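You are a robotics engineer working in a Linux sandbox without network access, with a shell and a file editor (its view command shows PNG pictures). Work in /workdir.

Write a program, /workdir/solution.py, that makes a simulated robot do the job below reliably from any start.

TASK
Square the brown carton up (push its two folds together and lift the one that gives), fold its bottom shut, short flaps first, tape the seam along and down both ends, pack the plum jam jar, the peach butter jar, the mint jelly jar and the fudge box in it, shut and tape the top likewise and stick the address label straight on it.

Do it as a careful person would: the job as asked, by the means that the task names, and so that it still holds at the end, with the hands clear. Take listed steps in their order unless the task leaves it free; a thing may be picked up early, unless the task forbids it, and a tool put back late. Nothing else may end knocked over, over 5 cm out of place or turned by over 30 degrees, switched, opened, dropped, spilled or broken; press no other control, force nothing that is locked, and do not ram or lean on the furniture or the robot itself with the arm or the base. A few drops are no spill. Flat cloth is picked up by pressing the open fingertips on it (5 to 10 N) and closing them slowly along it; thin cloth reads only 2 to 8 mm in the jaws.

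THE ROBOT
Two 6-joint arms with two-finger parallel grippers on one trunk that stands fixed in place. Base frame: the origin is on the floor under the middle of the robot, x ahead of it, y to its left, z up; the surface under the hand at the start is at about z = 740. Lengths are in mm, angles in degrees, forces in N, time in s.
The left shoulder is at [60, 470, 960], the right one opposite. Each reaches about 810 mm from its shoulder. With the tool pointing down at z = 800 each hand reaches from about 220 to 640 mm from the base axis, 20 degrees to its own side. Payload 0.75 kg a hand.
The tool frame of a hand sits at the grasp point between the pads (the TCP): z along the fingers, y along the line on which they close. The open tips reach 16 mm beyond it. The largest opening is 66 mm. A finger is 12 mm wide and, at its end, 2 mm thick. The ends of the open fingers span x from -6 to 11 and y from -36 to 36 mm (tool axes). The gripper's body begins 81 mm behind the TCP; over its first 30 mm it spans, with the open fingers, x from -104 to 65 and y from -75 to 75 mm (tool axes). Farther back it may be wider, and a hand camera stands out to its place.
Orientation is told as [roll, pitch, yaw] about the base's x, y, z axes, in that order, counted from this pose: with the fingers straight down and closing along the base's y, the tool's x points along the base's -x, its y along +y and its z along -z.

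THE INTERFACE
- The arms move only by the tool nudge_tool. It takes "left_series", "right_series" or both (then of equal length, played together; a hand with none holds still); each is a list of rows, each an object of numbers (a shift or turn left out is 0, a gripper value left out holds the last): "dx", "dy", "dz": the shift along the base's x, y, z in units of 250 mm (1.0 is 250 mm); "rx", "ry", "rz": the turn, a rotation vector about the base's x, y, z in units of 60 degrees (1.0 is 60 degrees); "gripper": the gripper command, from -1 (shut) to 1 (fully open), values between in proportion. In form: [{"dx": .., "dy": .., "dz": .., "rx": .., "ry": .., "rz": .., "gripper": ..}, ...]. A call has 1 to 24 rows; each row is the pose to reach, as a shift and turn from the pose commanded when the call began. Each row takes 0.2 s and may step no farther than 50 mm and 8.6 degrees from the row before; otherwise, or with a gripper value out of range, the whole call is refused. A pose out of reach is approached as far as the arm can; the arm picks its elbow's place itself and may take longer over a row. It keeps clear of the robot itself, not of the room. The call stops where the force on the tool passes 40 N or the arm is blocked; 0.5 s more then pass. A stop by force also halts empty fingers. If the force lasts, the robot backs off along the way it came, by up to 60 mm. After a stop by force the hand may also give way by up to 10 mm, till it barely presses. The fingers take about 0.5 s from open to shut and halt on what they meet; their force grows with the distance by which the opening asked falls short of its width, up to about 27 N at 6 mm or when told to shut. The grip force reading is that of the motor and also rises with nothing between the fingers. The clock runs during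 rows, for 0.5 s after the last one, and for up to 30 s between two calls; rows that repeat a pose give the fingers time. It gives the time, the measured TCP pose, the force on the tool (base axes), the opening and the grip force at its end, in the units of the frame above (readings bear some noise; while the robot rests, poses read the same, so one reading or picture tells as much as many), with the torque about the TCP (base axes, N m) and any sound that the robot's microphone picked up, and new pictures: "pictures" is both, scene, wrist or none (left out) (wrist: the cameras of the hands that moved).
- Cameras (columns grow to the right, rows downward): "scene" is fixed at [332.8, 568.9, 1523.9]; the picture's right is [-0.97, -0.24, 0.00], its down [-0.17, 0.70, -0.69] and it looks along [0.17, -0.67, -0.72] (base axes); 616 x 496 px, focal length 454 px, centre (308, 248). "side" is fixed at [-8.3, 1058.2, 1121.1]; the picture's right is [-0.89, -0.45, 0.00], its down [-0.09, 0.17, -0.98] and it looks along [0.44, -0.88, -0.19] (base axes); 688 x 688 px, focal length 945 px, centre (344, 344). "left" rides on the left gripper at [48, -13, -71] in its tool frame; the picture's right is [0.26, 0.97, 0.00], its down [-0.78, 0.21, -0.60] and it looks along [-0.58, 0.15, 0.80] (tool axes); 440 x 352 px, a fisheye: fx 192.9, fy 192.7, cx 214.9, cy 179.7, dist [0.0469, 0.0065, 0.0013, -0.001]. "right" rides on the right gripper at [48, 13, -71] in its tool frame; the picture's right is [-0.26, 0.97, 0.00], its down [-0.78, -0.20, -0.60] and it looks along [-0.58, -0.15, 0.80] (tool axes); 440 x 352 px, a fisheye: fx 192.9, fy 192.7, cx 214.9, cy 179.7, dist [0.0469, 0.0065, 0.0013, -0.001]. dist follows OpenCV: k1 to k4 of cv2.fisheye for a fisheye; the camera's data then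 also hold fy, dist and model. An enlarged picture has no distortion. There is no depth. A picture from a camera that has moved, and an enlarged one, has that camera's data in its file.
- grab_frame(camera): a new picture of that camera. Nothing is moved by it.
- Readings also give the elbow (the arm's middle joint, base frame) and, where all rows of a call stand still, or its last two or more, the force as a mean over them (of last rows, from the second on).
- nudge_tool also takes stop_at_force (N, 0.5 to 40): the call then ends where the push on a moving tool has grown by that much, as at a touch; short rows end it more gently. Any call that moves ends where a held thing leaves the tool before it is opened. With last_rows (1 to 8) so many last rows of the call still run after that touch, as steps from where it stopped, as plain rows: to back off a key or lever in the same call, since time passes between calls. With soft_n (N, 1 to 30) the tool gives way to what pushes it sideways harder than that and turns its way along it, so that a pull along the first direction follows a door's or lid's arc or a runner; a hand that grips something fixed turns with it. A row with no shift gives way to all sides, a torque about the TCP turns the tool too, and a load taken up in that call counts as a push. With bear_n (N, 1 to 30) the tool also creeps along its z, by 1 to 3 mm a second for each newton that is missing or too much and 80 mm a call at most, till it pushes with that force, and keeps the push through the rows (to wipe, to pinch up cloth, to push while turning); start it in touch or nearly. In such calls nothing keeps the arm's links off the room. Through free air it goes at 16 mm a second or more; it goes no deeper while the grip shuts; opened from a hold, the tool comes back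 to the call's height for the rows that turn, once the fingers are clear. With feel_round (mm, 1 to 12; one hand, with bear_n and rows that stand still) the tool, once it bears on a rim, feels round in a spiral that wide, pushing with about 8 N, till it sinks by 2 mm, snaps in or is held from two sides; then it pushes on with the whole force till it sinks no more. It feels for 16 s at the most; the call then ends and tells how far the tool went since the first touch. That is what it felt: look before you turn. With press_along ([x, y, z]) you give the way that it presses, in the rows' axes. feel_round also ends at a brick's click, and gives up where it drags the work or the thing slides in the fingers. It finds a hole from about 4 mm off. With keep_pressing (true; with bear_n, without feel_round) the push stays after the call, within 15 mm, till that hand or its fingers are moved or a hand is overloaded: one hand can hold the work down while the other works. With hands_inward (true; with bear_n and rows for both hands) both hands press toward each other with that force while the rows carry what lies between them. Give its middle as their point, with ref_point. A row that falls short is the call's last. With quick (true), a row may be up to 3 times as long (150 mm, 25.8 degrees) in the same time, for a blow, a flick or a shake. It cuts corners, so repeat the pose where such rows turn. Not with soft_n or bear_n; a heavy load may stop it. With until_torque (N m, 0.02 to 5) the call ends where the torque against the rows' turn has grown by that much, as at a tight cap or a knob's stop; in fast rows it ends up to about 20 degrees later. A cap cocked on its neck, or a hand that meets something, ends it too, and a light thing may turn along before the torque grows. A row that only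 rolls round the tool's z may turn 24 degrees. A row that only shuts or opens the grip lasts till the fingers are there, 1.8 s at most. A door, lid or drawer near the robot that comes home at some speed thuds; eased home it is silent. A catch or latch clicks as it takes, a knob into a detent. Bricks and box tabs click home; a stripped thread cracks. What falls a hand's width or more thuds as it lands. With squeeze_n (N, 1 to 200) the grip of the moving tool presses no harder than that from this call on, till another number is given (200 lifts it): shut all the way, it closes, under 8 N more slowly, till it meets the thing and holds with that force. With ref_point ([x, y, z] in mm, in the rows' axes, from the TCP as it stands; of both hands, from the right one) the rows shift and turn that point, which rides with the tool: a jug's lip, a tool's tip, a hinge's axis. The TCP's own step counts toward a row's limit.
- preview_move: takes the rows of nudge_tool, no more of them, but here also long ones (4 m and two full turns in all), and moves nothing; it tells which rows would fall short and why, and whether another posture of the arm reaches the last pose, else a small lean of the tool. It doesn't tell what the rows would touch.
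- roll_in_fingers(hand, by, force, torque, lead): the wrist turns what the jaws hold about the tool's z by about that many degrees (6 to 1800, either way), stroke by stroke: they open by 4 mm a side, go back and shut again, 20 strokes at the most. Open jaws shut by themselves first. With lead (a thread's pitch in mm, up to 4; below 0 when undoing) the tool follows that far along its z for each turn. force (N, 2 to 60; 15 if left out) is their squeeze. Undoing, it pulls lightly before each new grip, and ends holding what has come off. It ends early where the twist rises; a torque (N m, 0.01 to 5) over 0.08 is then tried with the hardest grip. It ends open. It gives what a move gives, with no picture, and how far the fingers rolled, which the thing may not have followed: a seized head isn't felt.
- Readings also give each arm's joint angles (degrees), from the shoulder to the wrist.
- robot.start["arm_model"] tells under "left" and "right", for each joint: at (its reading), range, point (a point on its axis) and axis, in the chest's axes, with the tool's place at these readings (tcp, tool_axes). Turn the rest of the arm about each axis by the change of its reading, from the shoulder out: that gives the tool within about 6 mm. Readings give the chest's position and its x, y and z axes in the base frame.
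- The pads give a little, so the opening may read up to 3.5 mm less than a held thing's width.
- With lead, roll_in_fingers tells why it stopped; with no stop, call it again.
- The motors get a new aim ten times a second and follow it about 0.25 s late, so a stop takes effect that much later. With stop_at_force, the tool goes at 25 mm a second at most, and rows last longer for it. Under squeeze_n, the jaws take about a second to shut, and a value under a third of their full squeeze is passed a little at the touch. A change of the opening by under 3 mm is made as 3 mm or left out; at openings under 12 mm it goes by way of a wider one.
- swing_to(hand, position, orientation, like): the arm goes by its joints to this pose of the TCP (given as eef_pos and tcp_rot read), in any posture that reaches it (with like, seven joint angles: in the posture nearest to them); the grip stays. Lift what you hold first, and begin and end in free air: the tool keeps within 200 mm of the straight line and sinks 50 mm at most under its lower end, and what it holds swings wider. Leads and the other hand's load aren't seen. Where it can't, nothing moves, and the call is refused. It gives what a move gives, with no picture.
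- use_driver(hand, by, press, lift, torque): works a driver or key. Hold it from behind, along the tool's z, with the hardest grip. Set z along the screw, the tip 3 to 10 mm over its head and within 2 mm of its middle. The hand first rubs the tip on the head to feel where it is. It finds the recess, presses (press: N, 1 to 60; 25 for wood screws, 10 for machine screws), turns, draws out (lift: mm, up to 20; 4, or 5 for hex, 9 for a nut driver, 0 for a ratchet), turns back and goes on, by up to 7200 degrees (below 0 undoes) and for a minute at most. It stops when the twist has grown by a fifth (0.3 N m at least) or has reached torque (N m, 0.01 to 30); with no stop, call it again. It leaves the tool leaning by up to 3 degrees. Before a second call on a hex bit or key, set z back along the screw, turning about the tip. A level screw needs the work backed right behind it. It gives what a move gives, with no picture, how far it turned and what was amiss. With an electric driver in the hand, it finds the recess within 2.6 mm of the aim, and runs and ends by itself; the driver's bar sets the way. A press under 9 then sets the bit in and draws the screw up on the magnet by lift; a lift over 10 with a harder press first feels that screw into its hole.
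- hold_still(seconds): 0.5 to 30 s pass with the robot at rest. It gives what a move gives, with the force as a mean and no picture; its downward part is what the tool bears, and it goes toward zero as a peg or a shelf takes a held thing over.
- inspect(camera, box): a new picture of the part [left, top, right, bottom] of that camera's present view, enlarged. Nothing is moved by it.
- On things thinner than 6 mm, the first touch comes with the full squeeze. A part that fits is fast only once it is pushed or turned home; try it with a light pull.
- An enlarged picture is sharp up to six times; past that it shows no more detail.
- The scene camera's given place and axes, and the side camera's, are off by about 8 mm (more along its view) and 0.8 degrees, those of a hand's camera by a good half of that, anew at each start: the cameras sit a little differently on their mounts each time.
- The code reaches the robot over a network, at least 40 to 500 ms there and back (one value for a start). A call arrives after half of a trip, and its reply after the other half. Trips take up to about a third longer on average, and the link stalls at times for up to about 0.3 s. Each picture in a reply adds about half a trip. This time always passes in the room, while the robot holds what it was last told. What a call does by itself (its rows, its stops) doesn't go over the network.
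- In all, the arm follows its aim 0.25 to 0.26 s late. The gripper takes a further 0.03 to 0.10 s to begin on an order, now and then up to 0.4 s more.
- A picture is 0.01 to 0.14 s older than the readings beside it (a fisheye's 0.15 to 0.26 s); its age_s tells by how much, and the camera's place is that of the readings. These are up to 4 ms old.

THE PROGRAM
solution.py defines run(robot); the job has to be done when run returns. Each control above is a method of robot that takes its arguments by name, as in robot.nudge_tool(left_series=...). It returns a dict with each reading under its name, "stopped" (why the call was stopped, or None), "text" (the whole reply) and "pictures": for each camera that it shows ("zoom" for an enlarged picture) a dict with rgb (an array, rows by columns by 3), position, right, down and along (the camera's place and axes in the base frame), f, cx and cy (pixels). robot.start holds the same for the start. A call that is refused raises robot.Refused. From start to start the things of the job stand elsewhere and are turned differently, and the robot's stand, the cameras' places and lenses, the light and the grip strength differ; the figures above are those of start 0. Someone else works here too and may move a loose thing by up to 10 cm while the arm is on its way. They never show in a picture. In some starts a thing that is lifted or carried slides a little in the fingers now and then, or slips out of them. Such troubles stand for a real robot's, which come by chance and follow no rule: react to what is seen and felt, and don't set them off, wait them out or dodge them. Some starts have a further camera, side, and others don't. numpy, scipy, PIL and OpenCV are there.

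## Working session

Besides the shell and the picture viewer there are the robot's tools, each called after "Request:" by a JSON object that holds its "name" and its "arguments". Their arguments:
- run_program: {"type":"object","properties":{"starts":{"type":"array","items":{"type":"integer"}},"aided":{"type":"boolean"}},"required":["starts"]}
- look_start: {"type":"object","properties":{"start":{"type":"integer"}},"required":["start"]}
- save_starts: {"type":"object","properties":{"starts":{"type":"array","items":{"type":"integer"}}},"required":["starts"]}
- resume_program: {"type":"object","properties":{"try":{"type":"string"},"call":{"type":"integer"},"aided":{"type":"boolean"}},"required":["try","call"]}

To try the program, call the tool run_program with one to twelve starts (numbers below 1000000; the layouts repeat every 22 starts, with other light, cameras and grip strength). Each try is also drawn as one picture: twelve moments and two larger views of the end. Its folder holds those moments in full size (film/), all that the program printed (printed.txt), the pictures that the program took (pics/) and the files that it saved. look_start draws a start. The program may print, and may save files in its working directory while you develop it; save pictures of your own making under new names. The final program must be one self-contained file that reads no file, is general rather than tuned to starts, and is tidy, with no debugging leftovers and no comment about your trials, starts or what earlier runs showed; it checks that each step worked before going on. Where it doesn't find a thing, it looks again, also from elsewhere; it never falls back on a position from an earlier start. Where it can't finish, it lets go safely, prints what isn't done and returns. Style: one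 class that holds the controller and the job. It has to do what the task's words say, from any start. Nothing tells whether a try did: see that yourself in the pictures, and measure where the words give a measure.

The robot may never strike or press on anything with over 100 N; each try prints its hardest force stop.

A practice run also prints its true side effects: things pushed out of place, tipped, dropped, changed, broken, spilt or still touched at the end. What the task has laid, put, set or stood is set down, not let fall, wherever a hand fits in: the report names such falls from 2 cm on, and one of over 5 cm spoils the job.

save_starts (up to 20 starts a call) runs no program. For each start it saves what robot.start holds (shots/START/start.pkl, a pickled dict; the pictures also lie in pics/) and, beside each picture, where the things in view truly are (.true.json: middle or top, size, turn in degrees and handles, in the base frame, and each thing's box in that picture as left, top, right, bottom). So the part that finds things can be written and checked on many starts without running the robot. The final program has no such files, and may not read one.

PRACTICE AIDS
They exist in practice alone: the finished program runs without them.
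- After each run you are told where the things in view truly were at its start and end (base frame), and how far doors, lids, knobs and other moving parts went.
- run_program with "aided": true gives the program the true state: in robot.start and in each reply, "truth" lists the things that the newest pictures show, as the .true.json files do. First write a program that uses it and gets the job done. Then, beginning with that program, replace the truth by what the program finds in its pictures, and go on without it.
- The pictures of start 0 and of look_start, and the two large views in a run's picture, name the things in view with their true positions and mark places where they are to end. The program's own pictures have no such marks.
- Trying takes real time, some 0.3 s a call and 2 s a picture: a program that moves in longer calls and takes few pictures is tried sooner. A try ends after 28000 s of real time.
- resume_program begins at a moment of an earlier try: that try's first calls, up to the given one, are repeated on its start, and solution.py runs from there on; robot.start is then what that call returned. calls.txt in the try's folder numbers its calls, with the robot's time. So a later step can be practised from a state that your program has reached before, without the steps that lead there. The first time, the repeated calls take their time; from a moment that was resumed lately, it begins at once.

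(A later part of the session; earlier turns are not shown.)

```bash
cd /workdir && cat src/c_calibrate.py src/d_see.py src/e_fit.py src/j_find.py
```

```text
    # ------------------------------------------------------------------ cameras

    def look(self, side):
        """A picture from a hand's camera, with the joint angles it was taken at."""
        self.call(self.robot.hold_still, seconds=.5)
        view = dict(self.robot.grab_frame(camera=side)['pictures'][side])
        view.update(side=side, joints=self.joints(side), opening=self.opening(side),
                    other=self.joints(SIDE[-SIGN[side]]))
        point, rot = forward(side, view['joints'])
        view['mount'] = (rot.T @ (view['position'] - point),
                         rot.T @ np.c_[view['right'], view['down'], view['along']])
        return self.place_camera(view)

    def place_camera(self, view):
        error = self.errors[view['side']]
        point, rot = self.true_pose(view['side'], view['joints'])
        view['eye'] = point + rot @ (view['mount'][0] + error[9:12])
        view['axes'] = rot @ from_rotvec(error[12:]) @ view['mount'][1]
        return view

    @staticmethod
    def lens(view, angle):
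        """Picture radius, in focal lengths, of a ray `angle` radians off the fisheye's axis."""
        return angle * np.polyval([*view['dist'][::-1], 1], angle * angle)

    def rays(self, view, pixels):
        """Directions, in the camera's axes, that these pixels look along."""
        flat = (np.asarray(pixels, float) - (view['cx'], view['cy'])) / (view['f'], view['fy'])
        radius = np.linalg.norm(flat, axis=-1, keepdims=True) + 1e-9
        angles = np.linspace(0, 1.6, 800)
        angle = np.interp(radius, self.lens(view, angles), angles)
        return np.concatenate([flat / radius * np.sin(angle), np.cos(angle)], -1)

    def project(self, view, points):
        local = (points - view['eye']) @ view['axes']
        radius = np.linalg.norm(local[..., :2], axis=-1, keepdims=True) + 1e-9
        scale = self.lens(view, np.arctan2(radius, local[..., 2:])) / radius
        return local[..., :2] * scale * (view['f'], view['fy']) + (view['cx'], view['cy'])

    def match_features(self, views):
        """Rays to the same spots from pairs of views: (view, view, ray, ray), as arrays."""
        sift = cv2.SIFT_create(700, contrastThreshold=.015, enable_precise_upscale=True)
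        found = []
        for view in views:
            points, marks = sift.detectAndCompute(
                cv2.cvtColor(view['rgb'], cv2.COLOR_RGB2GRAY), None)
            small = [i for i, point in enumerate(points) if point.size < 12]
            marks = np.sqrt(marks[small] / marks[small].sum(1, keepdims=True))
            found.append((self.rays(view, [points[i].pt for i in small]), marks))
        matches = []
        for i, (rays_i, marks_i) in enumerate(found):
            for j, (rays_j, marks_j) in enumerate(found[:i]):
                unlike = 1 - marks_i @ marks_j.T
                best = unlike.argmin(1)
                least, second = np.partition(unlike, 1, axis=1)[:, :2].T
                on_fingers = np.linalg.norm(rays_i - rays_j[best], axis=1) < .02
                good = ((least < .55 * second) & ~on_fingers
                        & (unlike.argmin(0)[best] == np.arange(len(best))))
                matches += [(i, j, rays_i[k], rays_j[best[k]]) for k in np.flatnonzero(good)]
        return [np.array(column) for column in zip(*matches)]

    def calibrate(self, views):
        """Finds the errors of joints and camera mounts with which all views agree."""
        first, second, rays_a, rays_b = self.match_features(views)
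        spread = np.tile(vec(1, .4, .4, 3, 2, 3, 2, 2, 1, 4, 4, 4, .3, .3, .3), 2)

        def misses(x):
            self.errors = {'left': x[:15].copy(), 'right': x[15:].copy()}
            eyes = np.array([self.place_camera(view)['eye'] for view in views])
            axes = np.array([view['axes'] for view in views])
            a = np.einsum('nij,nj->ni', axes[first], rays_a)
            b = np.einsum('nij,nj->ni', axes[second], rays_b)
            base = unit(eyes[second] - eyes[first])
            across_a, across_b = np.cross(base, a), np.cross(base, b)
            size = np.sqrt((across_a**2 + across_b**2).sum(1) + .01)
            return (across_a * b).sum(1) / size * views[0]['f']

        x = np.zeros(30)
        for gate, scale in ((25, 5), (6, 1.5), (2, .5)):
            kept = np.abs(misses(x)) < gate

            def residuals(x):
                soft = np.sqrt(np.log1p((misses(x)[kept] / scale)**2))
                return np.r_[np.copysign(soft, misses(x)[kept]) * .5, x / spread]
            x = least_squares(residuals, x, x_scale=spread, ftol=1e-4).x
        return np.count_nonzero(np.abs(misses(x)) < 1)


    # ------------------------------------------------------------------ seeing

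    def unhidden(self, view):
        """Where a picture shows the room, and not the fingers or the rim of the lens."""
        rows, columns = view['rgb'].shape[:2]
        mask = np.zeros((rows, columns), np.uint8)
        cv2.circle(mask, (round(view['cx']), round(view['cy'])), 215, 1, -1)
        point, rot = self.true_pose(view['side'], view['joints'])
        for k in (1, -1):
            rings = np.array([[(x * half, k * (view['opening'] / 2 + y), z)
                               for x in (1, 0, -1) for y in (-2, thick)]
                              for z in np.linspace(19, -73, 14)
                              for half, thick in [np.minimum(vec(8, 4) + (16 - z) * vec(.32, .4), 27)]])
            pixels = self.project(view, point + rings @ rot.T).astype(np.int32)
            for pair in zip(pixels, pixels[1:]):
                cv2.fillConvexPoly(mask, cv2.convexHull(np.vstack(pair)), 0)
        return mask.astype(np.float32)

    def tints(self, view):
        """The picture as warmth, redness, brightness and a fourth layer that is 1 where it counts."""
        if 'tints' not in view:
            red, green, blue = np.moveaxis(np.log(view['rgb'].astype(np.float32) + 6), 2, 0)
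            mask, light = self.unhidden(view), (red + green + blue) / 3
            around = cv2.blur(light * mask, (101, 101)) / (cv2.blur(mask, (101, 101)) + 1e-6)
            view['tints'] = np.dstack([red - blue, 1.7 * (.58 * red - green + .42 * blue),
                                       light - around, mask])
        return view['tints'] - np.append(self.table_tint[view['side']], 0).astype(np.float32)

    def sample(self, view, image, points):
        """What an image of this view holds at a two-dimensional array of points."""
        return cv2.remap(image, self.project(view, points).astype(np.float32), None, cv2.INTER_LINEAR)

    def balance_colours(self, views):
        """Takes the table's own tint, as each camera shows it, for neutral."""
        table = level_grid(vec(480, 0, TABLE), 160, 560, 20)
        for side in SIGN:
            seen = np.vstack([self.sample(view, self.tints(view), table).reshape(-1, 4)
                              for view in views if view['side'] == side])
            self.table_tint[side] += np.median(seen[seen[:, 3] > .99, :3], axis=0) * (1, 1, 0)

    def top_view(self, views, grid):
        """The tints of a level grid of points, from the views that see each point best."""
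        total = np.zeros(grid.shape[:2] + (4,))
        for view in views:
            seen = self.sample(view, self.tints(view), grid)
            ray = view['eye'] - grid
            weight = (seen[..., 3] > .99) * (1e5 * ray[..., 2] / np.linalg.norm(ray, axis=2)**3 / 300)**2
            total += seen * weight[..., None]
        return (total[..., :3] / (total[..., 3:] + 1e-9)).astype(np.float32)

    @staticmethod
    def likeness(top, shapes, yaw, step):
        """For each point of a top view, how well a pattern laid there correlates with it."""
        size = max(math.hypot(abs(x) + a, abs(y) + b) + r for x, y, a, b, r, _ in shapes) + 12
        grid = level_grid(0, size, size, step) @ rz(yaw)
        pattern, mask = np.zeros(grid.shape, np.float32), np.zeros(grid.shape[:2], np.float32)
        for *shape, tint in shapes:
            distance = outside(grid, *shape)
            pattern += np.clip(.5 - distance / (step + 1), 0, 1)[..., None] * (tint - pattern)
            mask = np.maximum(mask, distance < size / 8)
        mask /= mask.sum()
        pattern -= (pattern * mask[..., None]).sum((0, 1))
        product = sum(cv2.filter2D(top[..., i], -1, pattern[..., i] * mask) for i in range(3))
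        variance = (cv2.filter2D(top * top, -1, mask) - cv2.filter2D(top, -1, mask)**2).sum(2)
        expected = (pattern**2 * mask[..., None]).sum()
        return product / np.sqrt(expected * (np.maximum(variance, 0) + expected / 8))

    def match_pattern(self, name, views, centre, span, yaws, step, avoid=()):
        """The (likeness, place, yaw) that fits a thing's pattern best within a span of a centre."""
        margin = 225 if name == CARTON else 175 if name == GUN else 100
        floor = BOTTOM * (name in ITEMS and self.inside(centre))
        grid = level_grid(vec(*centre[:2], floor), span[0] + margin, span[1] + margin, step)
        allowed = outside(grid, *centre[:2], *span, 0) <= 0
        for place in avoid:
            allowed &= outside(grid, *place[:2], 0, 0, 45) > 0
        layers = [(self.top_view(views, grid + Z * z), shapes) for z, shapes in PATTERNS[name]]
        if name in JARS:  # a lid is bright right out to its rim
            rim = np.abs(outside(level_grid(0, 25, 25, step), 0, 0, 0, 0, 20.5)) < 3.5
            allowed &= cv2.filter2D(layers[0][0][..., 2], -1, rim / rim.sum()) > -.2
        best = -1, centre, 0
        for yaw in yaws:
            fits = allowed * np.mean([self.likeness(*layer, yaw, step) for layer in layers], axis=0)
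            if fits.max() > best[0]:
                best = fits.max(), grid[np.unravel_index(fits.argmax(), fits.shape)], yaw
        return best

    def locate(self, name, views, centre, span, yaws, avoid=()):
        """The same, first roughly and then to the millimetre."""
        step = 5 if name in (CARTON, GUN) else 3
        _, centre, yaw = self.match_pattern(name, views, centre, span, yaws, step, avoid)
        yaws = [0] if name in JARS else yaw + np.arange(-6, 6.1, 1.5)
        fit, centre, yaw = self.match_pattern(name, views, centre, (9, 9), yaws, step / 3)
        return fit, vec(*centre[:2], PATTERNS[name][0][0]), yaw

    def clear_of_hands(self, view):
        """Where a picture shows neither hand."""
        mask, side = self.tints(view)[..., 3].copy(), SIDE[-SIGN[view['side']]]
        other = hand_outline(side, self.true_pose(side, view['other']), 30)
        if ((other - view['eye']) @ view['axes'][:, 2]).min() > 30:
            cv2.fillConvexPoly(mask, cv2.convexHull(self.project(view, other).astype(np.int32)), 0)
        return mask

    def evidence(self, view, colour):
        """Per pixel: 1 where it has the colour, -1 where it has not, 0 where a hand hides it."""
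        tints = self.tints(view)
        telling = self.clear_of_hands(view)
        if colour in GLASS.values():  # a label or a gleam tells nothing
            telling *= tints[..., 2] < .15
        return tints[..., 3] * np.maximum(self.has_colour(tints, colour), -telling)

    @staticmethod
    def has_colour(tints, colour):
        signs = np.array(SIGNS[colour], np.float32)
        return np.clip((tints[..., :3] @ signs[:, :3].T - signs[:, 3]).min(-1) / .13, -1, 1)

    def outline_score(self, views, solids, margin):
        """A function that tells how well the outlines of (colour, corners) solids fit the views.

        The views are resampled as plain cameras that frame the given solids with a margin.
        """
        frames, colours = [], sorted({colour for colour, _ in solids if colour})
        for view in views:
            rays = np.vstack([corners for _, corners in solids]) - view['eye']
            along = unit(unit(rays).mean(0))
            right = unit(np.cross(view['axes'][:, 1], along))
            axes = np.c_[right, np.cross(along, right), along]
            focal = 160 / min(np.abs(rays @ axes[:, :2] / (rays @ axes[:, 2:])).max() + margin, 1.7)
            grid = view['eye'] + level_grid(Z * focal, 160, 160, 1).swapaxes(0, 1) @ axes.T
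            layers = [self.sample(view, self.evidence(view, colour), grid) for colour in colours]
            for layer in layers:
                known = np.abs(layer)
                layer -= .6 * known * cv2.blur(layer, (21, 21)) / (cv2.blur(known, (21, 21)) + 1e-3)
            frames.append((view['eye'], axes, focal, layers))

        def score(solids):
            total = area = 0
            for eye, axes, focal, layers in frames:
                canvas = np.zeros((321, 321), np.uint8)
                for colour, corners in sorted(solids, key=lambda solid: -math.dist(solid[1].mean(0), eye)):
                    local = (corners - eye) @ axes
                    pixels = 16 * (local[:, :2] * focal / np.maximum(local[:, 2:], 5) + 160)
                    cv2.fillConvexPoly(canvas, cv2.convexHull(pixels.astype(np.int32)),
                                       colours.index(colour) + 1 if colour else 0, shift=4)
                for i, layer in enumerate(layers):
                    covered = layer[canvas == i + 1]
                    total, area = total + covered.sum(), area + np.abs(covered).sum()
            return total, total / (area + 1)
        return score

    def edge_score(self, views, blur):
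        """A function that tells how well the visible edges of panels lie on edges in the views."""
        slopes, along = [], np.linspace(.06, .94, 9)[:, None]
        for view in views:
            smooth = cv2.GaussianBlur(self.tints(view)[..., :3], (0, 0), blur) * blur
            down, right = np.gradient(smooth, axis=(0, 1))
            slopes.append(np.dstack([(right**2).sum(2), 2 * (right * down).sum(2), (down**2).sum(2),
                                     cv2.erode(self.clear_of_hands(view), np.ones((5, 5)))]))

        def score(panels):
            begin, end = (panels[:, corners].reshape(-1, 1, 3) for corners in ([0, 0, 3, 3], [1, 2, 1, 2]))
            points, sides = begin + (end - begin) * along, panels[:, 1:3] - panels[:, :1]
            normals = unit(np.cross(sides[:, :1], sides[:, 1:]))
            to_panel = np.linalg.inv(np.concatenate([sides, normals], 1))
            local, total = (points.reshape(-1, 3) - panels[:, :1]) @ to_panel, 0
            for view, slope in zip(views, slopes):
                eye = (view['eye'] - panels[:, :1]) @ to_panel
                hit = eye + (local - eye) * eye[..., 2:] / (eye - local + 1e-9)[..., 2:]
                hidden = ((local[..., 2] * np.sign(eye[..., 2]) < -1)
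                          & (np.abs(hit[..., :2] - .5).max(-1) < .495)).any(0)
                pixels = self.project(view, points).astype(np.float32)
                dx, dy = np.moveaxis(np.gradient(pixels, axis=1), 2, 0)
                xx, xy, yy, seen = np.moveaxis(cv2.remap(slope, pixels, None, cv2.INTER_LINEAR), 2, 0)
                length = np.hypot(dx, dy) + 1e-6
                across = np.sqrt(np.abs(xx * dy * dy - xy * dx * dy + yy * dx * dx)) / length
                total += (seen * length * (across / (across + .1) - .25)).ravel() @ ~hidden
            return total
        return score

    @staticmethod
    def best_fit(score, start, steps):
        """Improves the first values of `start`, as many as there are steps."""
        x, rest = start[:len(steps)], start[len(steps):]
        for scale in (1, .3):
            simplex = x + np.vstack([0 * steps, np.diag(steps * scale)])
            x = minimize(lambda x: -score(np.r_[x, rest]), x, method='Nelder-Mead', options={
                'initial_simplex': simplex, 'xatol': .15, 'fatol': math.inf, 'maxfev': 500}).x
        return np.r_[x, rest]

    def fit_carton(self, views, shape):
        """How well a shape fits, the best values for its panels, and how purely brown they are.

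        The outline finds the carton; the edges then give its flaps and its exact place.
        """
        centre, yaw = self.things[CARTON]
        frame = carton_panels('inverted', *centre[:2], yaw, *LIKELY['inverted'][0])
        outline = self.outline_score(views, [(BROWN, panel) for panel in frame], .25)
        rough, fine = self.edge_score(views, 1.8), self.edge_score(views, .8)

        def brown(x, part=0):
            return outline([(BROWN, panel) for panel in carton_panels(shape, *x)])[part]

        def near(x):
            return brown(x) / 40 + rough(carton_panels(shape, *x))

        def exact(x):
            return fine(carton_panels(shape, *x)) - (x[3]**2 / 2 if len(x) > 4 else 0)

        steps = vec(20, 20, 12, 12)[:4 if shape == 'tube' else 3]
        tried = [vec(centre[0] + x, centre[1] + y, yaw + turn, *rest)
                 for x, y, turn, rest in itertools.product(
                     (0, -55, 55), (0, -55, 55), (0, -30, 30, -60, 60, 90), LIKELY[shape])]
        starts = [max(tried[:len(LIKELY[shape])], key=brown)] + sorted(tried, key=brown)[-3:]
        fits = [self.best_fit(brown, start, steps) for start in starts]
        x = max((np.r_[x[:2], yaw + wrap(x[2] - yaw, 180), x[3:]] for x in fits), key=near)
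        for part in (.25, .15):
            for i in range(4, len(x)):
                x = max((np.r_[x[:i], bend, x[i + 1:]] for bend in range(-15, 121 if i > 5 else 94, 3)),
                        key=near)
            x = self.best_fit(near, x, steps * part)
        x = self.best_fit(exact, x, vec(2, 2, 1, 1.5, 3, 3, 3, 3)[:len(x)])
        return near(x), x, brown(x, 1)

    def fit_gun(self, view):
        """How the hand holds the gun, and how purely the gun's colours fill its outline."""
        point, rot = self.true_pose('right', view['joints'])

        def grip(x):
            return x[:3], from_rotvec(x[3:]) @ GUN_GRIP[1]

        def solids(x):
            place, turn = grip(x)
            return [(colour, point + (corners - place) @ turn @ rot.T) for colour, corners in SOLIDS[GUN][:3]]

        def fit(x):
            return score(solids(x))[0] - 240 * np.log1p(((x - usual) / spread)**2).sum()

        usual, spread = vec(40, 0, -2, 0, -4, 0), vec(80, 3.5, 3.5, 2.5, 5, 80)
        score = self.outline_score([view], solids(usual), .1)
        tried = [usual + (u, 0, 0, 0, pivot, turn) for u, pivot, turn in itertools.product(
            (-16, -8, 0, 8), (-20, -10, 0, 10), (0, 8, 16))]
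        x = self.best_fit(fit, max(tried, key=fit), vec(5, 2, 3, 2, 4, 4))
        return grip(x), score(solids(x))[1]

    def patches(self, name, views, centre, span):
        """The spots where a thing's main colour shows best, apart from the other things."""
        grid = level_grid(vec(*centre[:2], TABLE + 35), *span, 4)
        found = cv2.blur(self.has_colour(self.top_view(views, grid), SOLIDS[name][0][0]), (7, 7))
        while found.max() > -2:
            spot = grid[np.unravel_index(found.argmax(), found.shape)]
            found[outside(grid, *spot[:2], 0, 0, 45) < 0] = -2
            if self.clearance(spot[None], [name, CARTON]) > 0:
                yield spot

    def fit_fallen(self, name, views, centre, span):
        """How distinct the best outline of a thing is, how the thing rests, its middle and its yaw."""
        def solids(x, rest, scale=1):
            turn, height = RESTS[name][rest]
            return [(colour, (corners * scale - corners.mean(0) * (scale - 1) - GUN_CENTRE * (name == GUN))
                     @ (rz(x[2]) @ turn).T + (*x[:2], floor + height)) for colour, corners in SOLIDS[name]]

        fits = []
        for spot in itertools.islice(self.patches(name, views, centre, span), 3):
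            floor = TABLE + BOTTOM * self.inside(spot)
            score = self.outline_score(views, [part for yaw in range(0, 360, 90)
                                               for part in solids((*spot[:2], yaw), None, 1.2)], .15)
            for rest, (_, height) in RESTS[name].items():
                def fit(x):
                    return score(solids(x, rest))[0]

                tried = [vec(*(spot - corners.mean(0))[:2], yaw) for yaw in range(0, 360, 15)
                         for _, corners in solids((0, 0, yaw), rest)[:2]]
                x = max((self.best_fit(fit, start, vec(12, 12, 12))
                         for start in sorted(tried, key=fit)[-2:]), key=fit)
                total, purity = score(solids(x, rest))
                distinct = np.clip(purity - score(solids(x, rest, 1.4))[1], 0, 2.5 * max(purity, 0))
                fits.append((total * distinct, distinct, rest, vec(*x[:2], floor + height), wrap(x[2])))
        return max(fits, key=lambda fit: fit[0])[1:]

    # ------------------------------------------------------------------ finding things

    def tour(self, side, stations):
        """Pictures from those of these joint angles that the arm can get to."""
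        views = []
        for q in stations:
            if self.hand_room(side, q) > 35 and self.sweeps_clear(side, self.aim[side], q):
                with contextlib.suppress(self.robot.Refused):
                    self.swing_joints(side, q)
                    views.append(self.look(side))
        return views

    def survey(self):
        """Looks round with both hands, calibrates the arms from the pictures and finds all things."""
        views = []
        for side in SIGN:
            self.swing_joints(side, TOUR[-1])
        for aside, margin in ((0, .12), (8, .06), (-8, 0)):
            for side in SIGN:
                views += self.tour(side, TOUR + aside * vec(1, 0, 0, 0, 0, 1))
            if self.calibrate(views) > 300:
                self.balance_colours(views)
                if self.find_all(views) > margin:
                    return True
        raise Unfinished('not all things for the job were found')

    def find_all(self, views):
        """Notes where each thing is; gives by how much the poorest find is better than needed."""
        fits = {}
        for name in (CARTON, GUN, LABEL, FUDGE):
            fits[name], centre, yaw = self.locate(name, views, *WHOLE_TABLE, range(0, 360, 10))
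            self.put(name, centre, wrap(yaw))
        lids = []
        for _ in range(7):
            lids.append(self.locate(JARS[0], views, *WHOLE_TABLE, [0], [lid[1] for lid in lids]))
        lids = [(fit - (self.clearance(vec(*centre[:2], TABLE)[None], JARS) < 10), centre,
                 self.glass_tint(views, centre)) for fit, centre, _ in lids]
        for name in JARS:
            fits[name], centre = max(((fit + min(.1, .45 - math.dist(tint, GLASS[name])), centre)
                                      for fit, centre, tint in lids), key=lambda jar: jar[0])
            self.put(name, centre, 0)
        self.things[CARTON][0][2] = TABLE
        self.gun_home = self.gun_place = self.things[GUN]
        self.table = self.top_view(views, TABLE_GRID)
        self.trace('! found', *[f'{name[:4]} {fit:.2f}' for name, fit in fits.items()])
        return min(fit - LIKENESS[name] for name, fit in fits.items())

    def glass_tint(self, views, centre):
        """The tint of a jar's contents, as the views show it from the side."""
        seen = [np.ones((1, 4))]
        for view in views:
            toward = view['eye'] - centre
            wall = np.array([[vec(*centre[:2], z) + rz(bearing(toward) + a) @ X * 25
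                              for a in range(-30, 31, 15)] for z in range(750, 791, 8)])
            if unit(toward)[2] < .8 and np.linalg.norm(toward) < 650:
                seen.append(self.sample(view, self.tints(view), wall).reshape(-1, 4))
        seen = np.vstack(seen)
        seen = seen[seen[:, 3] > .99, :3]
        return np.median(seen[seen[:, 2] <= np.percentile(seen[:, 2], 60)], axis=0)

    def put(self, name, centre, yaw):
        self.things[name] = centre, yaw
        if name == LABEL:
            self.things[FEEDER] = centre + rz(yaw) @ Y * 26, yaw

    def is_bare(self, spot):
        """Whether the survey showed nothing but table round this spot."""
        tints = self.table[outside(TABLE_GRID, *spot[:2], 0, 0, 55) < 0]
        return (np.abs(tints) > (.15, .15, .3)).any(1).mean() < .1

    def still_there(self, name, side):
        """Looks at a thing from where the hand is. False if it has moved; it is then found anew."""
        centre, yaw = self.things[name]
        yaws = [0] if name in JARS else yaw + vec(-6, 0, 6)
        fit, seen, turn = self.locate(name, [self.look(side)], centre, (9, 9), yaws)
        self.trace('! seen', name, round(fit, 2), seen - centre, turn - yaw)
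        if fit > LIKENESS[name] and np.linalg.norm((seen - centre)[:2]) < 12:
            if self.pose(side)[0][2] > seen[2] + 90:
                self.put(name, seen, turn)
            return True
        self.rise(side)
        if self.search(name, side):
            self.lost = name, side
            raise Mishap(f'the {name} had fallen over')
        seen, turn = self.things[name]
        if name == GUN and math.dist(seen[:2], centre[:2]) > 35:
            self.gun_home = self.gun_home[0] + seen - centre, turn
        return False

    def search(self, name, side, span=130):
        """Finds a thing again, near where it was or anywhere. If it has fallen over, tells how."""
        centre, yaw = self.things[name]
        others = [self.things[other][0] for other in JARS if other != name]
        yaws = [0] if name in JARS else yaw + np.arange(0, 360, 10)
        views, area = [], (centre, (span, span))
        for turn in (0, 45, -45, None):
            if turn is None:
                views, area = views + self.tour(side, TOUR), WHOLE_TABLE
            else:
                heading = bearing(centre - SHOULDER[side]) + turn
                back = 160 if turn and not self.inside(centre) else 50
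                point = vec(*centre[:2], 1010) - rz(heading) @ X * back
                point[0] = max(point[0], 270)
                self.swing(side, within_reach(side, (point, hand(heading, 75))))
                self.grip(side, 66)
                views.append(self.look(side))
            fit, seen, turned = self.locate(name, views, *area, yaws, others)
            self.trace('! searched', name, round(fit, 2), seen - centre, turned - yaw)
            if name in RESTS and fit < .6:
                if len(views) < 3:
                    continue
                distinct, rest, *place = self.fit_fallen(name, views, *area)
                self.trace('! fallen', round(distinct, 2), rest, *place)
                if rest and distinct > .5:
                    self.put(name, *place)
                    return rest
            if fit > LIKENESS[name] + .08:
                return self.put(name, seen, turned)
        raise Unfinished(f'the {name} was not found again')

    def watch(self, sides, turn=0):
        """Takes the hands to where they see the carton whole, from above and past their fingers."""
        centre = self.things[CARTON][0]
        target = vec(min(centre[0], 430), .7 * centre[1], TABLE + BLOCKS[self.shape][0][-1] * .55)
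        for side in sides:
            heading = turn - 60 * SIGN[side]
            rot = hand(heading, 60)
            eye = target - hand(heading, 51)[:, 2] * 400
            self.swing(side, within_reach(side, (eye - rot @ vec(48, 0, -71), rot)))
        self.move(**{side: [self.shifted(side, 0, 66)] for side in sides})

    def find_carton(self, *shapes, sides=tuple(SIGN)):
        """Sees which of these shapes the carton has, where it is and how it is bent."""
        if self.seen_at == self.reply['time'] and self.shape in shapes:
            return self.things[CARTON]
        self.views = []
        for turn in (0, 20, -20):
            self.watch(sides, turn)
            self.views += [self.look(side) for side in sides]
            _, x, purity, shape = max((self.fit_carton(self.views, shape) + (shape,) for shape in shapes),
                                      key=lambda fit: fit[0])
            self.trace('! carton', shape, x[:4], x[4:].round(), round(purity, 2))
            if purity > (.3 if shape == 'upright' else .6):
                self.shape, self.skew, self.bends = shape, np.r_[x, 0][3], x[4:]
                self.things[CARTON], self.seen_at = (vec(*x[:2], RIMS[shape]), x[2]), self.reply['time']
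                return self.things[CARTON]
        raise Unfinished('the carton was not found as it should be')

    def measure_gun(self):
        grip, purity = self.fit_gun(self.look('right'))
        self.trace('! grip', grip[0], to_rotvec(grip[1] @ GUN_GRIP[1].T), round(purity, 2))
        if purity > .5:
            pivot = to_rotvec(grip[1] @ GUN_GRIP[1].T)[1]
            self.gun_grip = grip[0] * (1, 0, 1), ry(pivot) @ GUN_GRIP[1]
```

```bash
cd /workdir && ./rs 111:gun 113:gun 117:gun 112:peac 114:peac 118:peac 119:plum
```

```text
111:gun 118; 113:gun 116; 117:gun 116; 112:peac 178; 114:peac 190; 118:peac 177; 119:plum 147; 
```

Request:
{"name": "resume_program", "arguments": {"try": "090_start111", "call": 118, "aided": true}}

```text
start 111: the program ran to its end; ended at 214 s after 5 calls; force stops 0; side effects: none; picture: runs/098_start111/film.png
truly, at the start (base frame, mm): brown carton middle [465.0, 32.0, 742.0], turned -90.0 degrees; plum jam jar middle [465.0, 185.0, 773.0], turned -122.0 degrees; brown carton inside top [423.0, 32.0, 816.0], turned -90.0 degrees; peach butter jar middle [686.0, 249.0, 773.0], turned 137.0 degrees; mint jelly jar middle [575.0, -487.0, 773.0], turned 116.0 degrees; fudge box middle [468.0, -491.0, 760.0], turned -56.0 degrees; address label middle [415.0, 330.0, 815.0], turned -90.0 degrees; brown carton back bottom flap middle [380.0, -112.0, 751.0], turned to 0.0 degrees (shut 90.0, open 0.0); brown carton back wall middle [465.0, -112.0, 751.0], turned to 178.0 degrees (shut 90.0, open 0.0); brown carton left bottom flap middle [384.0, 60.0, 748.0], turned to 0.0 degrees (shut 90.0, open 0.0); brown carton front bottom flap middle [380.0, 32.0, 742.0], turned to 0.0 degrees (shut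 90.0, open 0.0); label feeder middle [441.0, 330.0, 777.0], turned -90.0 degrees; brown carton left wall middle [465.0, 60.0, 748.0], turned to 2.0 degrees (shut 90.0, open 0.0); red tape gun middle [489.0, -313.0, 769.0], turned 6.0 degrees; brown carton back top flap middle [550.0, -112.0, 751.0], turned to 0.0 degrees (shut 90.0, open 0.0); brown carton left top flap middle [546.0, 60.0, 748.0], turned to 0.0 degrees (shut 90.0, open 0.0)
truly, at the end (base frame, mm): brown carton middle [462.0, 32.0, 743.0], turned -90.0 degrees; plum jam jar middle [465.0, 185.0, 773.0], turned -122.0 degrees; brown carton inside top [420.0, 31.0, 817.0], turned -90.0 degrees; peach butter jar middle [686.0, 249.0, 773.0], turned 137.0 degrees; mint jelly jar middle [575.0, -487.0, 773.0], turned 116.0 degrees; fudge box middle [468.0, -491.0, 760.0], turned -56.0 degrees; address label middle [415.0, 330.0, 815.0], turned -90.0 degrees; red tape gun middle [628.0, -72.0, 777.0], turned -179.0 degrees; brown carton back top flap middle [549.0, -112.0, 750.0], turned to 0.6 degrees (shut 90.0, open 0.0); brown carton back wall middle [464.0, -113.0, 750.0], turned to 178.0 degrees (shut 90.0, open 0.0); brown carton front top flap middle [548.0, 33.0, 743.0], turned to 0.6 degrees (shut 90.0, open 0.0); brown carton left top flap middle [543.0, 61.0, 750.0], turned to -0.7 degrees (shut 90.0, open 0.0); brown carton left wall middle [462.0, 60.0, 749.0], turned to 2.0 degrees (shut 90.0, open 0.0); brown carton back bottom flap middle [379.0, -113.0, 750.0], turned to 0.1 degrees (shut 90.0, open 0.0); label feeder middle [441.0, 330.0, 777.0], turned -90.0 degrees; leaflet middle [874.0, 1.0, 873.0], turned -89.0 degrees
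truly, parts that move: brown carton back bottom flap turns from 90 (shut) to 0 (open) degrees: 0 at the start, 0 to 0.1 on the way, 0.1 at the end; brown carton back wall turns from 90 (shut) to 0 (open) degrees: 178 at the start, 178 to 178 on the way, 178 at the end; brown carton left bottom flap turns from 90 (shut) to 0 (open) degrees: 0 at the start, 0 to 0 on the way, 0 at the end; brown carton front bottom flap turns from 90 (shut) to 0 (open) degrees: 0 at the start, 0 to 0.2 on the way, 0.2 at the end; brown carton left wall turns from 90 (shut) to 0 (open) degrees: 2 at the start, 2 to 2 on the way, 2 at the end; brown carton back top flap turns from 90 (shut) to 0 (open) degrees: 0 at the start, 0 to 0.6 on the way, 0.6 at the end; brown carton left top flap turns from 90 (shut) to 0 (open) degrees: 0 at the start, -0.7 to 0 on the way, -0.7 at the end; brown carton front top flap turns from 90 (shut) to 0 (open) degrees: 0 at the start, 0 to 0.6 on the way, 0.6 at the end
```

Request:
{"name": "resume_program", "arguments": {"try": "090_start117", "call": 116, "aided": true}}

```text
start 117: the program ran to its end; ended at 343 s after 90 calls; force stops 0; side effects: none; picture: runs/099_start117/film.png
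truly, at the start (base frame, mm): brown carton middle [453.0, 36.0, 742.0], turned -100.0 degrees; plum jam jar middle [508.0, 362.0, 773.0], turned -164.0 degrees; brown carton inside top [412.0, 43.0, 816.0], turned -100.0 degrees; peach butter jar middle [283.0, 252.0, 773.0], turned 31.0 degrees; mint jelly jar middle [405.0, -509.0, 773.0], turned -80.0 degrees; fudge box middle [529.0, -451.0, 760.0], turned 39.0 degrees; address label middle [365.0, 330.0, 815.0], turned -90.0 degrees; brown carton back bottom flap middle [344.0, -92.0, 751.0], turned to 0.0 degrees (shut 90.0, open 0.0); brown carton back wall middle [428.0, -107.0, 751.0], turned to 178.0 degrees (shut 90.0, open 0.0); brown carton left bottom flap middle [378.0, 78.0, 748.0], turned to 0.0 degrees (shut 90.0, open 0.0); brown carton front bottom flap middle [370.0, 51.0, 742.0], turned to 0.0 degrees (shut 90.0, open 0.0); brown carton back top flap middle [512.0, -121.0, 751.0], turned to 0.0 degrees (shut 90.0, open 0.0); brown carton left wall middle [458.0, 63.0, 748.0], turned to 2.0 degrees (shut 90.0, open 0.0); label feeder middle [391.0, 330.0, 777.0], turned -90.0 degrees; red tape gun middle [439.0, -313.0, 769.0], turned 6.0 degrees; brown carton front top flap middle [537.0, 21.0, 742.0], turned to 0.0 degrees (shut 90.0, open 0.0)
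truly, at the end (base frame, mm): brown carton middle [294.0, 122.0, 742.0], turned -78.0 degrees; plum jam jar middle [508.0, 362.0, 773.0], turned -164.0 degrees; brown carton inside top [253.0, 113.0, 816.0], turned -78.0 degrees; peach butter jar middle [283.0, 252.0, 773.0], turned 31.0 degrees; mint jelly jar middle [405.0, -509.0, 773.0], turned -80.0 degrees; fudge box middle [529.0, -451.0, 760.0], turned 39.0 degrees; address label middle [365.0, 330.0, 815.0], turned -90.0 degrees; red tape gun middle [441.0, -308.0, 769.0], turned 6.0 degrees; label feeder middle [391.0, 330.0, 777.0], turned -90.0 degrees; brown carton right wall middle [331.0, -47.0, 744.0], turned to 2.0 degrees (shut 90.0, open 0.0); brown carton right bottom flap middle [251.0, -64.0, 744.0], turned to 0.1 degrees (shut 90.0, open 0.0); brown carton right top flap middle [410.0, -30.0, 744.0], turned to 0.2 degrees (shut 90.0, open 0.0); brown carton back wall middle [325.0, -20.0, 751.0], turned to 178.0 degrees (shut 90.0, open 0.0); brown carton back bottom flap middle [241.0, -38.0, 751.0], turned to -0.2 degrees (shut 90.0, open 0.0); brown carton back top flap middle [408.0, -2.0, 751.0], turned to 0.1 degrees (shut 90.0, open 0.0); brown carton left top flap middle [368.0, 166.0, 748.0], turned to -0.5 degrees (shut 90.0, open 0.0)
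truly, parts that move: brown carton back bottom flap turns from 90 (shut) to 0 (open) degrees: 0 at the start, -0.4 to 0 on the way, -0.2 at the end; brown carton back wall turns from 90 (shut) to 0 (open) degrees: 178 at the start, 178 to 178 on the way, 178 at the end; brown carton left bottom flap turns from 90 (shut) to 0 (open) degrees: 0 at the start, 0 to 0 on the way, 0 at the end; brown carton front bottom flap turns from 90 (shut) to 0 (open) degrees: 0 at the start, -0.1 to 0 on the way, -0.1 at the end; brown carton back top flap turns from 90 (shut) to 0 (open) degrees: 0 at the start, -0.1 to 0.1 on the way, 0.1 at the end; brown carton left wall turns from 90 (shut) to 0 (open) degrees: 2 at the start, 2 to 2 on the way, 2 at the end; brown carton front top flap turns from 90 (shut) to 0 (open) degrees: 0 at the start, 0 to 0.8 on the way, 0.5 at the end; brown carton left top flap turns from 90 (shut) to 0 (open) degrees: 0 at the start, -0.9 to 0 on the way, -0.5 at the end
```

Request:
{"name": "resume_program", "arguments": {"try": "090_start112", "call": 178, "aided": true}}

```text
start 112: the program ran to its end; ended at 318 s after 30 calls; force stops 0; side effects: none; picture: runs/100_start112/film.png
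truly, at the start (base frame, mm): brown carton middle [465.0, 82.0, 742.0], turned -90.0 degrees; plum jam jar middle [665.0, 209.0, 773.0], turned -21.0 degrees; brown carton inside top [423.0, 82.0, 816.0], turned -90.0 degrees; peach butter jar middle [664.0, 446.0, 773.0], turned -117.0 degrees; mint jelly jar middle [583.0, -393.0, 773.0], turned -55.0 degrees; fudge box middle [712.0, -365.0, 760.0], turned 94.0 degrees; address label middle [415.0, 380.0, 815.0], turned -90.0 degrees; label feeder middle [441.0, 380.0, 777.0], turned -90.0 degrees; brown carton left bottom flap middle [384.0, 110.0, 748.0], turned to 0.0 degrees (shut 90.0, open 0.0); brown carton left wall middle [465.0, 110.0, 748.0], turned to 2.0 degrees (shut 90.0, open 0.0); brown carton front bottom flap middle [380.0, 82.0, 742.0], turned to 0.0 degrees (shut 90.0, open 0.0); brown carton left top flap middle [546.0, 110.0, 748.0], turned to 0.0 degrees (shut 90.0, open 0.0); brown carton back bottom flap middle [380.0, -62.0, 751.0], turned to 0.0 degrees (shut 90.0, open 0.0); brown carton right bottom flap middle [384.0, -90.0, 744.0], turned to -0.0 degrees (shut 90.0, open 0.0); brown carton front top flap middle [550.0, 82.0, 742.0], turned to 0.0 degrees (shut 90.0, open 0.0); brown carton back wall middle [465.0, -62.0, 751.0], turned to 178.0 degrees (shut 90.0, open 0.0)
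truly, at the end (base frame, mm): brown carton middle [442.0, 113.0, 742.0], turned -88.0 degrees; plum jam jar middle [659.0, 210.0, 773.0], turned -21.0 degrees; brown carton inside top [400.0, 112.0, 816.0], turned -88.0 degrees; peach butter jar middle [610.0, 454.0, 773.0], turned -19.0 degrees; mint jelly jar middle [583.0, -393.0, 773.0], turned -55.0 degrees; fudge box middle [712.0, -366.0, 760.0], turned 94.0 degrees; address label middle [415.0, 380.0, 815.0], turned -90.0 degrees; label feeder middle [441.0, 380.0, 777.0], turned -90.0 degrees; brown carton right top flap middle [529.0, -57.0, 745.0], turned to 0.6 degrees (shut 90.0, open 0.0); brown carton right wall middle [448.0, -60.0, 744.0], turned to 2.0 degrees (shut 90.0, open 0.0); brown carton back wall middle [447.0, -32.0, 751.0], turned to 178.0 degrees (shut 90.0, open 0.0); brown carton back top flap middle [532.0, -29.0, 751.0], turned to -0.3 degrees (shut 90.0, open 0.0); red tape gun middle [576.0, -303.0, 769.0], turned -169.0 degrees; brown carton back bottom flap middle [362.0, -35.0, 751.0], turned to 0.2 degrees (shut 90.0, open 0.0); brown carton front top flap middle [527.0, 116.0, 742.0], turned to 0.5 degrees (shut 90.0, open 0.0); brown carton left top flap middle [522.0, 143.0, 748.0], turned to -0.1 degrees (shut 90.0, open 0.0)
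truly, parts that move: brown carton left bottom flap turns from 90 (shut) to 0 (open) degrees: 0 at the start, 0 to 0 on the way, 0 at the end; brown carton left wall turns from 90 (shut) to 0 (open) degrees: 2 at the start, 2 to 2 on the way, 2 at the end; brown carton front bottom flap turns from 90 (shut) to 0 (open) degrees: 0 at the start, 0 to 0 on the way, 0 at the end; brown carton left top flap turns from 90 (shut) to 0 (open) degrees: 0 at the start, -0.1 to 0 on the way, -0.1 at the end; brown carton back bottom flap turns from 90 (shut) to 0 (open) degrees: 0 at the start, 0 to 0.2 on the way, 0.2 at the end; brown carton right bottom flap turns from 90 (shut) to 0 (open) degrees: -0 at the start, -0 to -0 on the way, -0 at the end; brown carton front top flap turns from 90 (shut) to 0 (open) degrees: 0 at the start, 0 to 0.5 on the way, 0.5 at the end; brown carton back wall turns from 90 (shut) to 0 (open) degrees: 178 at the start, 178 to 178 on the way, 178 at the end
```

Request:
{"name": "resume_program", "arguments": {"try": "090_start118", "call": 177, "aided": true}}

```text
start 118: the program ran to its end; ended at 293 s after 38 calls; force stops 0; side effects: none; picture: runs/101_start118/film.png
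truly, at the start (base frame, mm): brown carton middle [386.0, 99.0, 742.0], turned -85.0 degrees; plum jam jar middle [620.0, -123.0, 773.0], turned -42.0 degrees; brown carton inside top [344.0, 95.0, 816.0], turned -85.0 degrees; peach butter jar middle [642.0, 270.0, 773.0], turned 167.0 degrees; mint jelly jar middle [545.0, -446.0, 773.0], turned 100.0 degrees; fudge box middle [741.0, -407.0, 760.0], turned -13.0 degrees; address label middle [432.0, 367.0, 815.0], turned -122.0 degrees; brown carton left bottom flap middle [302.0, 119.0, 748.0], turned to 0.0 degrees (shut 90.0, open 0.0); brown carton left wall middle [383.0, 126.0, 748.0], turned to 2.0 degrees (shut 90.0, open 0.0); brown carton front bottom flap middle [301.0, 91.0, 742.0], turned to 0.0 degrees (shut 90.0, open 0.0); brown carton left top flap middle [464.0, 133.0, 748.0], turned to 0.0 degrees (shut 90.0, open 0.0); brown carton front top flap middle [470.0, 106.0, 742.0], turned to 0.0 degrees (shut 90.0, open 0.0); brown carton back bottom flap middle [314.0, -53.0, 751.0], turned to 0.0 degrees (shut 90.0, open 0.0); brown carton back wall middle [399.0, -46.0, 751.0], turned to 178.0 degrees (shut 90.0, open 0.0); label feeder middle [454.0, 354.0, 777.0], turned -122.0 degrees; brown carton back top flap middle [483.0, -38.0, 751.0], turned to 0.0 degrees (shut 90.0, open 0.0)
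truly, at the end (base frame, mm): brown carton middle [356.0, 109.0, 742.0], turned -106.0 degrees; plum jam jar middle [585.0, -135.0, 773.0], turned -37.0 degrees; brown carton inside top [316.0, 121.0, 816.0], turned -106.0 degrees; peach butter jar middle [620.0, 335.0, 773.0], turned -85.0 degrees; mint jelly jar middle [545.0, -446.0, 773.0], turned 100.0 degrees; fudge box middle [741.0, -407.0, 760.0], turned -13.0 degrees; address label middle [432.0, 367.0, 815.0], turned -122.0 degrees; label feeder middle [454.0, 354.0, 777.0], turned -122.0 degrees; red tape gun middle [734.0, -122.0, 769.0], turned 112.0 degrees; brown carton back top flap middle [398.0, -53.0, 751.0], turned to -0.6 degrees (shut 90.0, open 0.0); brown carton front top flap middle [438.0, 86.0, 742.0], turned to 0.6 degrees (shut 90.0, open 0.0); brown carton left top flap middle [442.0, 114.0, 748.0], turned to -0.2 degrees (shut 90.0, open 0.0); brown carton back wall middle [316.0, -30.0, 751.0], turned to 178.0 degrees (shut 90.0, open 0.0); leaflet middle [883.0, -24.0, 873.0], turned -82.0 degrees; brown carton left wall middle [364.0, 136.0, 748.0], turned to 2.0 degrees (shut 90.0, open 0.0); brown carton back bottom flap middle [235.0, -6.0, 751.0], turned to -0.2 degrees (shut 90.0, open 0.0)
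truly, parts that move: brown carton left bottom flap turns from 90 (shut) to 0 (open) degrees: 0 at the start, 0 to 0.1 on the way, 0.1 at the end; brown carton left wall turns from 90 (shut) to 0 (open) degrees: 2 at the start, 2 to 2 on the way, 2 at the end; brown carton front bottom flap turns from 90 (shut) to 0 (open) degrees: 0 at the start, 0 to 0.3 on the way, 0.3 at the end; brown carton left top flap turns from 90 (shut) to 0 (open) degrees: 0 at the start, -0.2 to 0 on the way, -0.2 at the end; brown carton front top flap turns from 90 (shut) to 0 (open) degrees: 0 at the start, 0 to 0.6 on the way, 0.6 at the end; brown carton back bottom flap turns from 90 (shut) to 0 (open) degrees: 0 at the start, -0.2 to 0 on the way, -0.2 at the end; brown carton back wall turns from 90 (shut) to 0 (open) degrees: 178 at the start, 178 to 178 on the way, 178 at the end; brown carton back top flap turns from 90 (shut) to 0 (open) degrees: 0 at the start, -0.6 to 0 on the way, -0.6 at the end
```

```bash
cd /workdir && for d in 098_start111 099_start117 100_start112 101_start118; do echo == $d; cut -c1-170 runs/$d/log.txt | head -40; done
```

```text
== 098_start111
! searched tape gun 0.72 [ 6.7 1.7 19. ] -1.5
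FAILED Unfinished('the tape gun fell out of reach') Traceback (most recent call last): File "solution.py", line 2354, in run try: b.achieve(lambda:True); b.snap('scene');
== 099_start117
! searched tape gun 0.38 [-13.3 10. 7. ] 350.0
! searched tape gun 0.4 [-6.7 5. 7. ] 347.0
! searched tape gun 0.44 [-8.3 1.7 7. ] 348.5
! fallen 0.88 standing [ 661. -140.3 789. ] 125.37386846746364
! fetch 150 [ 706.6 -212. 781.1] [ 3.7 5.9 -7.2] drag_gun
! blocked ['right']
! limit right [12.5 69.6 36.2 46.1 46.8 55.4]
! limit right [12.5 69.6 36.2 46.1 46.8 55.4]
took T [ 662. -142. 789.] 129.0 90 | l e[ 1 -1 10] F[ 1 -1 0] o66 | r e[3 0 3] F[-9 -2 2] o40
done T [ 517. -200. 790.] 129.0 89 | l e[ 1 -1 10] F[1 0 0] o66 | r e[ 2 -1 -1] F[ 6 1 -2] o40
! searched tape gun 0.37 [-3.3 18.3 7. ] 348.5
! searched tape gun 0.39 [0. 5. 7.] 348.5
! searched tape gun 0.43 [0. 6.7 7. ] 348.5
! fallen 0.84 standing [ 517.6 -197. 789. ] 126.57535277088141
! fetch 68 [ 582.6 -284.6 770.8] [-1.1 1.5 -9.8] go
took T [ 517. -199. 789.] 130.0 90 | l e[ 1 -1 10] F[-1 0 -1] o66 | r e[1 3 4] F[ 3 -1 6] o34
done T [ 515. -201. 791.] 126.0 136 | l e[ 1 -1 10] F[1 0 0] o66 | r e[0 4 3] F[1 1 1] o34
! searched tape gun 0.4 [-40. -45. 7.] 3.0
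! searched tape gun 0.4 [-41.7 -43.3 7. ] 1.5
! searched tape gun 0.41 [-41.7 -43.3 7. ] 1.5
! fallen 0.9 flipped [ 499.7 -209.3 766. ] 128.40787726554254
! fetch 30 [ 572.7 -329.2 770. ] [ 0. 0. -10.] carry_gun_back
took T [ 500. -211. 767.] 129.0 176 | l e[ 1 -1 10] F[0 0 0] o66 | r e[ 0 0 -1] F[ 0 -1 4] o22
raised 20 T [ 495. -203. 808.] 129.0 162 | l e[ 1 -1 10] F[0 0 1] o66 | r e[ 1 -1 -5] F[ 1 0 -6] o22
raised 45 T [ 473. -176. 859.] 129.0 137 | l e[ 1 -1 10] F[0 0 0] o66 | r e[ 1 -1 -7] F[ 0 0 -5] o22
raised 70 T [ 439. -135. 889.] 131.0 111 | l e[ 1 -1 10] F[-1 0 -1] o66 | r e[ 1 -1 -8] F[ 0 0 -6] o22
hanging T [ 421. -271. 977.] 132.0 109 | l e[ 1 -1 10] F[ 0 0 -1] o66 | r e[ 2 0 -4] F[ 8 3 -1] o22
over T [ 589. -299. 957.] 6.0 71 | l e[ 1 -1 10] F[0 0 0] o66 | r e[ 0 0 -1] F[ 6 2 -2] o22
done T [ 438. -312. 770.] 6.0 1 | l e[ 1 -1 10] F[-1 0 0] o66 | r e[6 5 7] F[-6 -1 8] o22
! searched tape gun 0.64 [-1.7 5. 0. ] 1.5
END (438.3333333333333, -316.6666666666667) [441.0, -308.0, 769.0] 6.0 0
== 100_start112
! searched peach butter jar 0.28 [-75. -29. 40.] 97.0
! searched peach butter jar 0.35 [-143. -90. 40.] 97.0
! searched peach butter jar 0.35 [-143. -91. 40.] 97.0
! fallen 0.7 lying [588.8 462.9 766. ] 175.9591459464982
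! rescue left 72 [ 0.4 -0.3 -0.9] [ 0.2 -0.9 -0.4] [600. 460. 740.]
down T [600. 462. 774.] -19.0 3 | l e[-1 1 2] F[-7 -2 3] o52 | r e[ 0 1 -4] F[0 1 0] o66
! searched peach butter jar 0.61 [ 1. 3. 66.] 0
END (490.0, -256.6666666666667) [610.0, 454.0, 773.0] -19.0 0
== 101_start118
! searched peach butter jar 0.43 [-4. 12. 40.] -106.0
! searched peach butter jar 0.44 [-4. 12. 40.] -106.0
! searched peach butter jar 0.43 [-4. 13. 40.] -106.0
! fallen 0.63 lying [562.9 258.1 766. ] -159.3567198627171
! rescue left 79 [ 0.3 0.4 -0.9] [ 0.2 -0.9 -0.4] [620. 340. 740.]
down T [620. 340. 775.] -85.0 4 | l e[-1 2 0] F[-8 0 4] o51 | r e[ 0 1 12] F[ 0 -1 -1] o66
! searched peach butter jar 0.56 [ 1. 2. 66.] 0
! searched peach butter jar 0.57 [ 1. 2. 66.] 0
! searched peach butter jar 0.59 [ 0. 2. 66.] 0
! fallen 0.43 None [623.7 341.2 773. ] -49.97013914616343
END (446.6666666666667, -306.6666666666667) [620.0, 335.0, 773.0] -85.0 0
```

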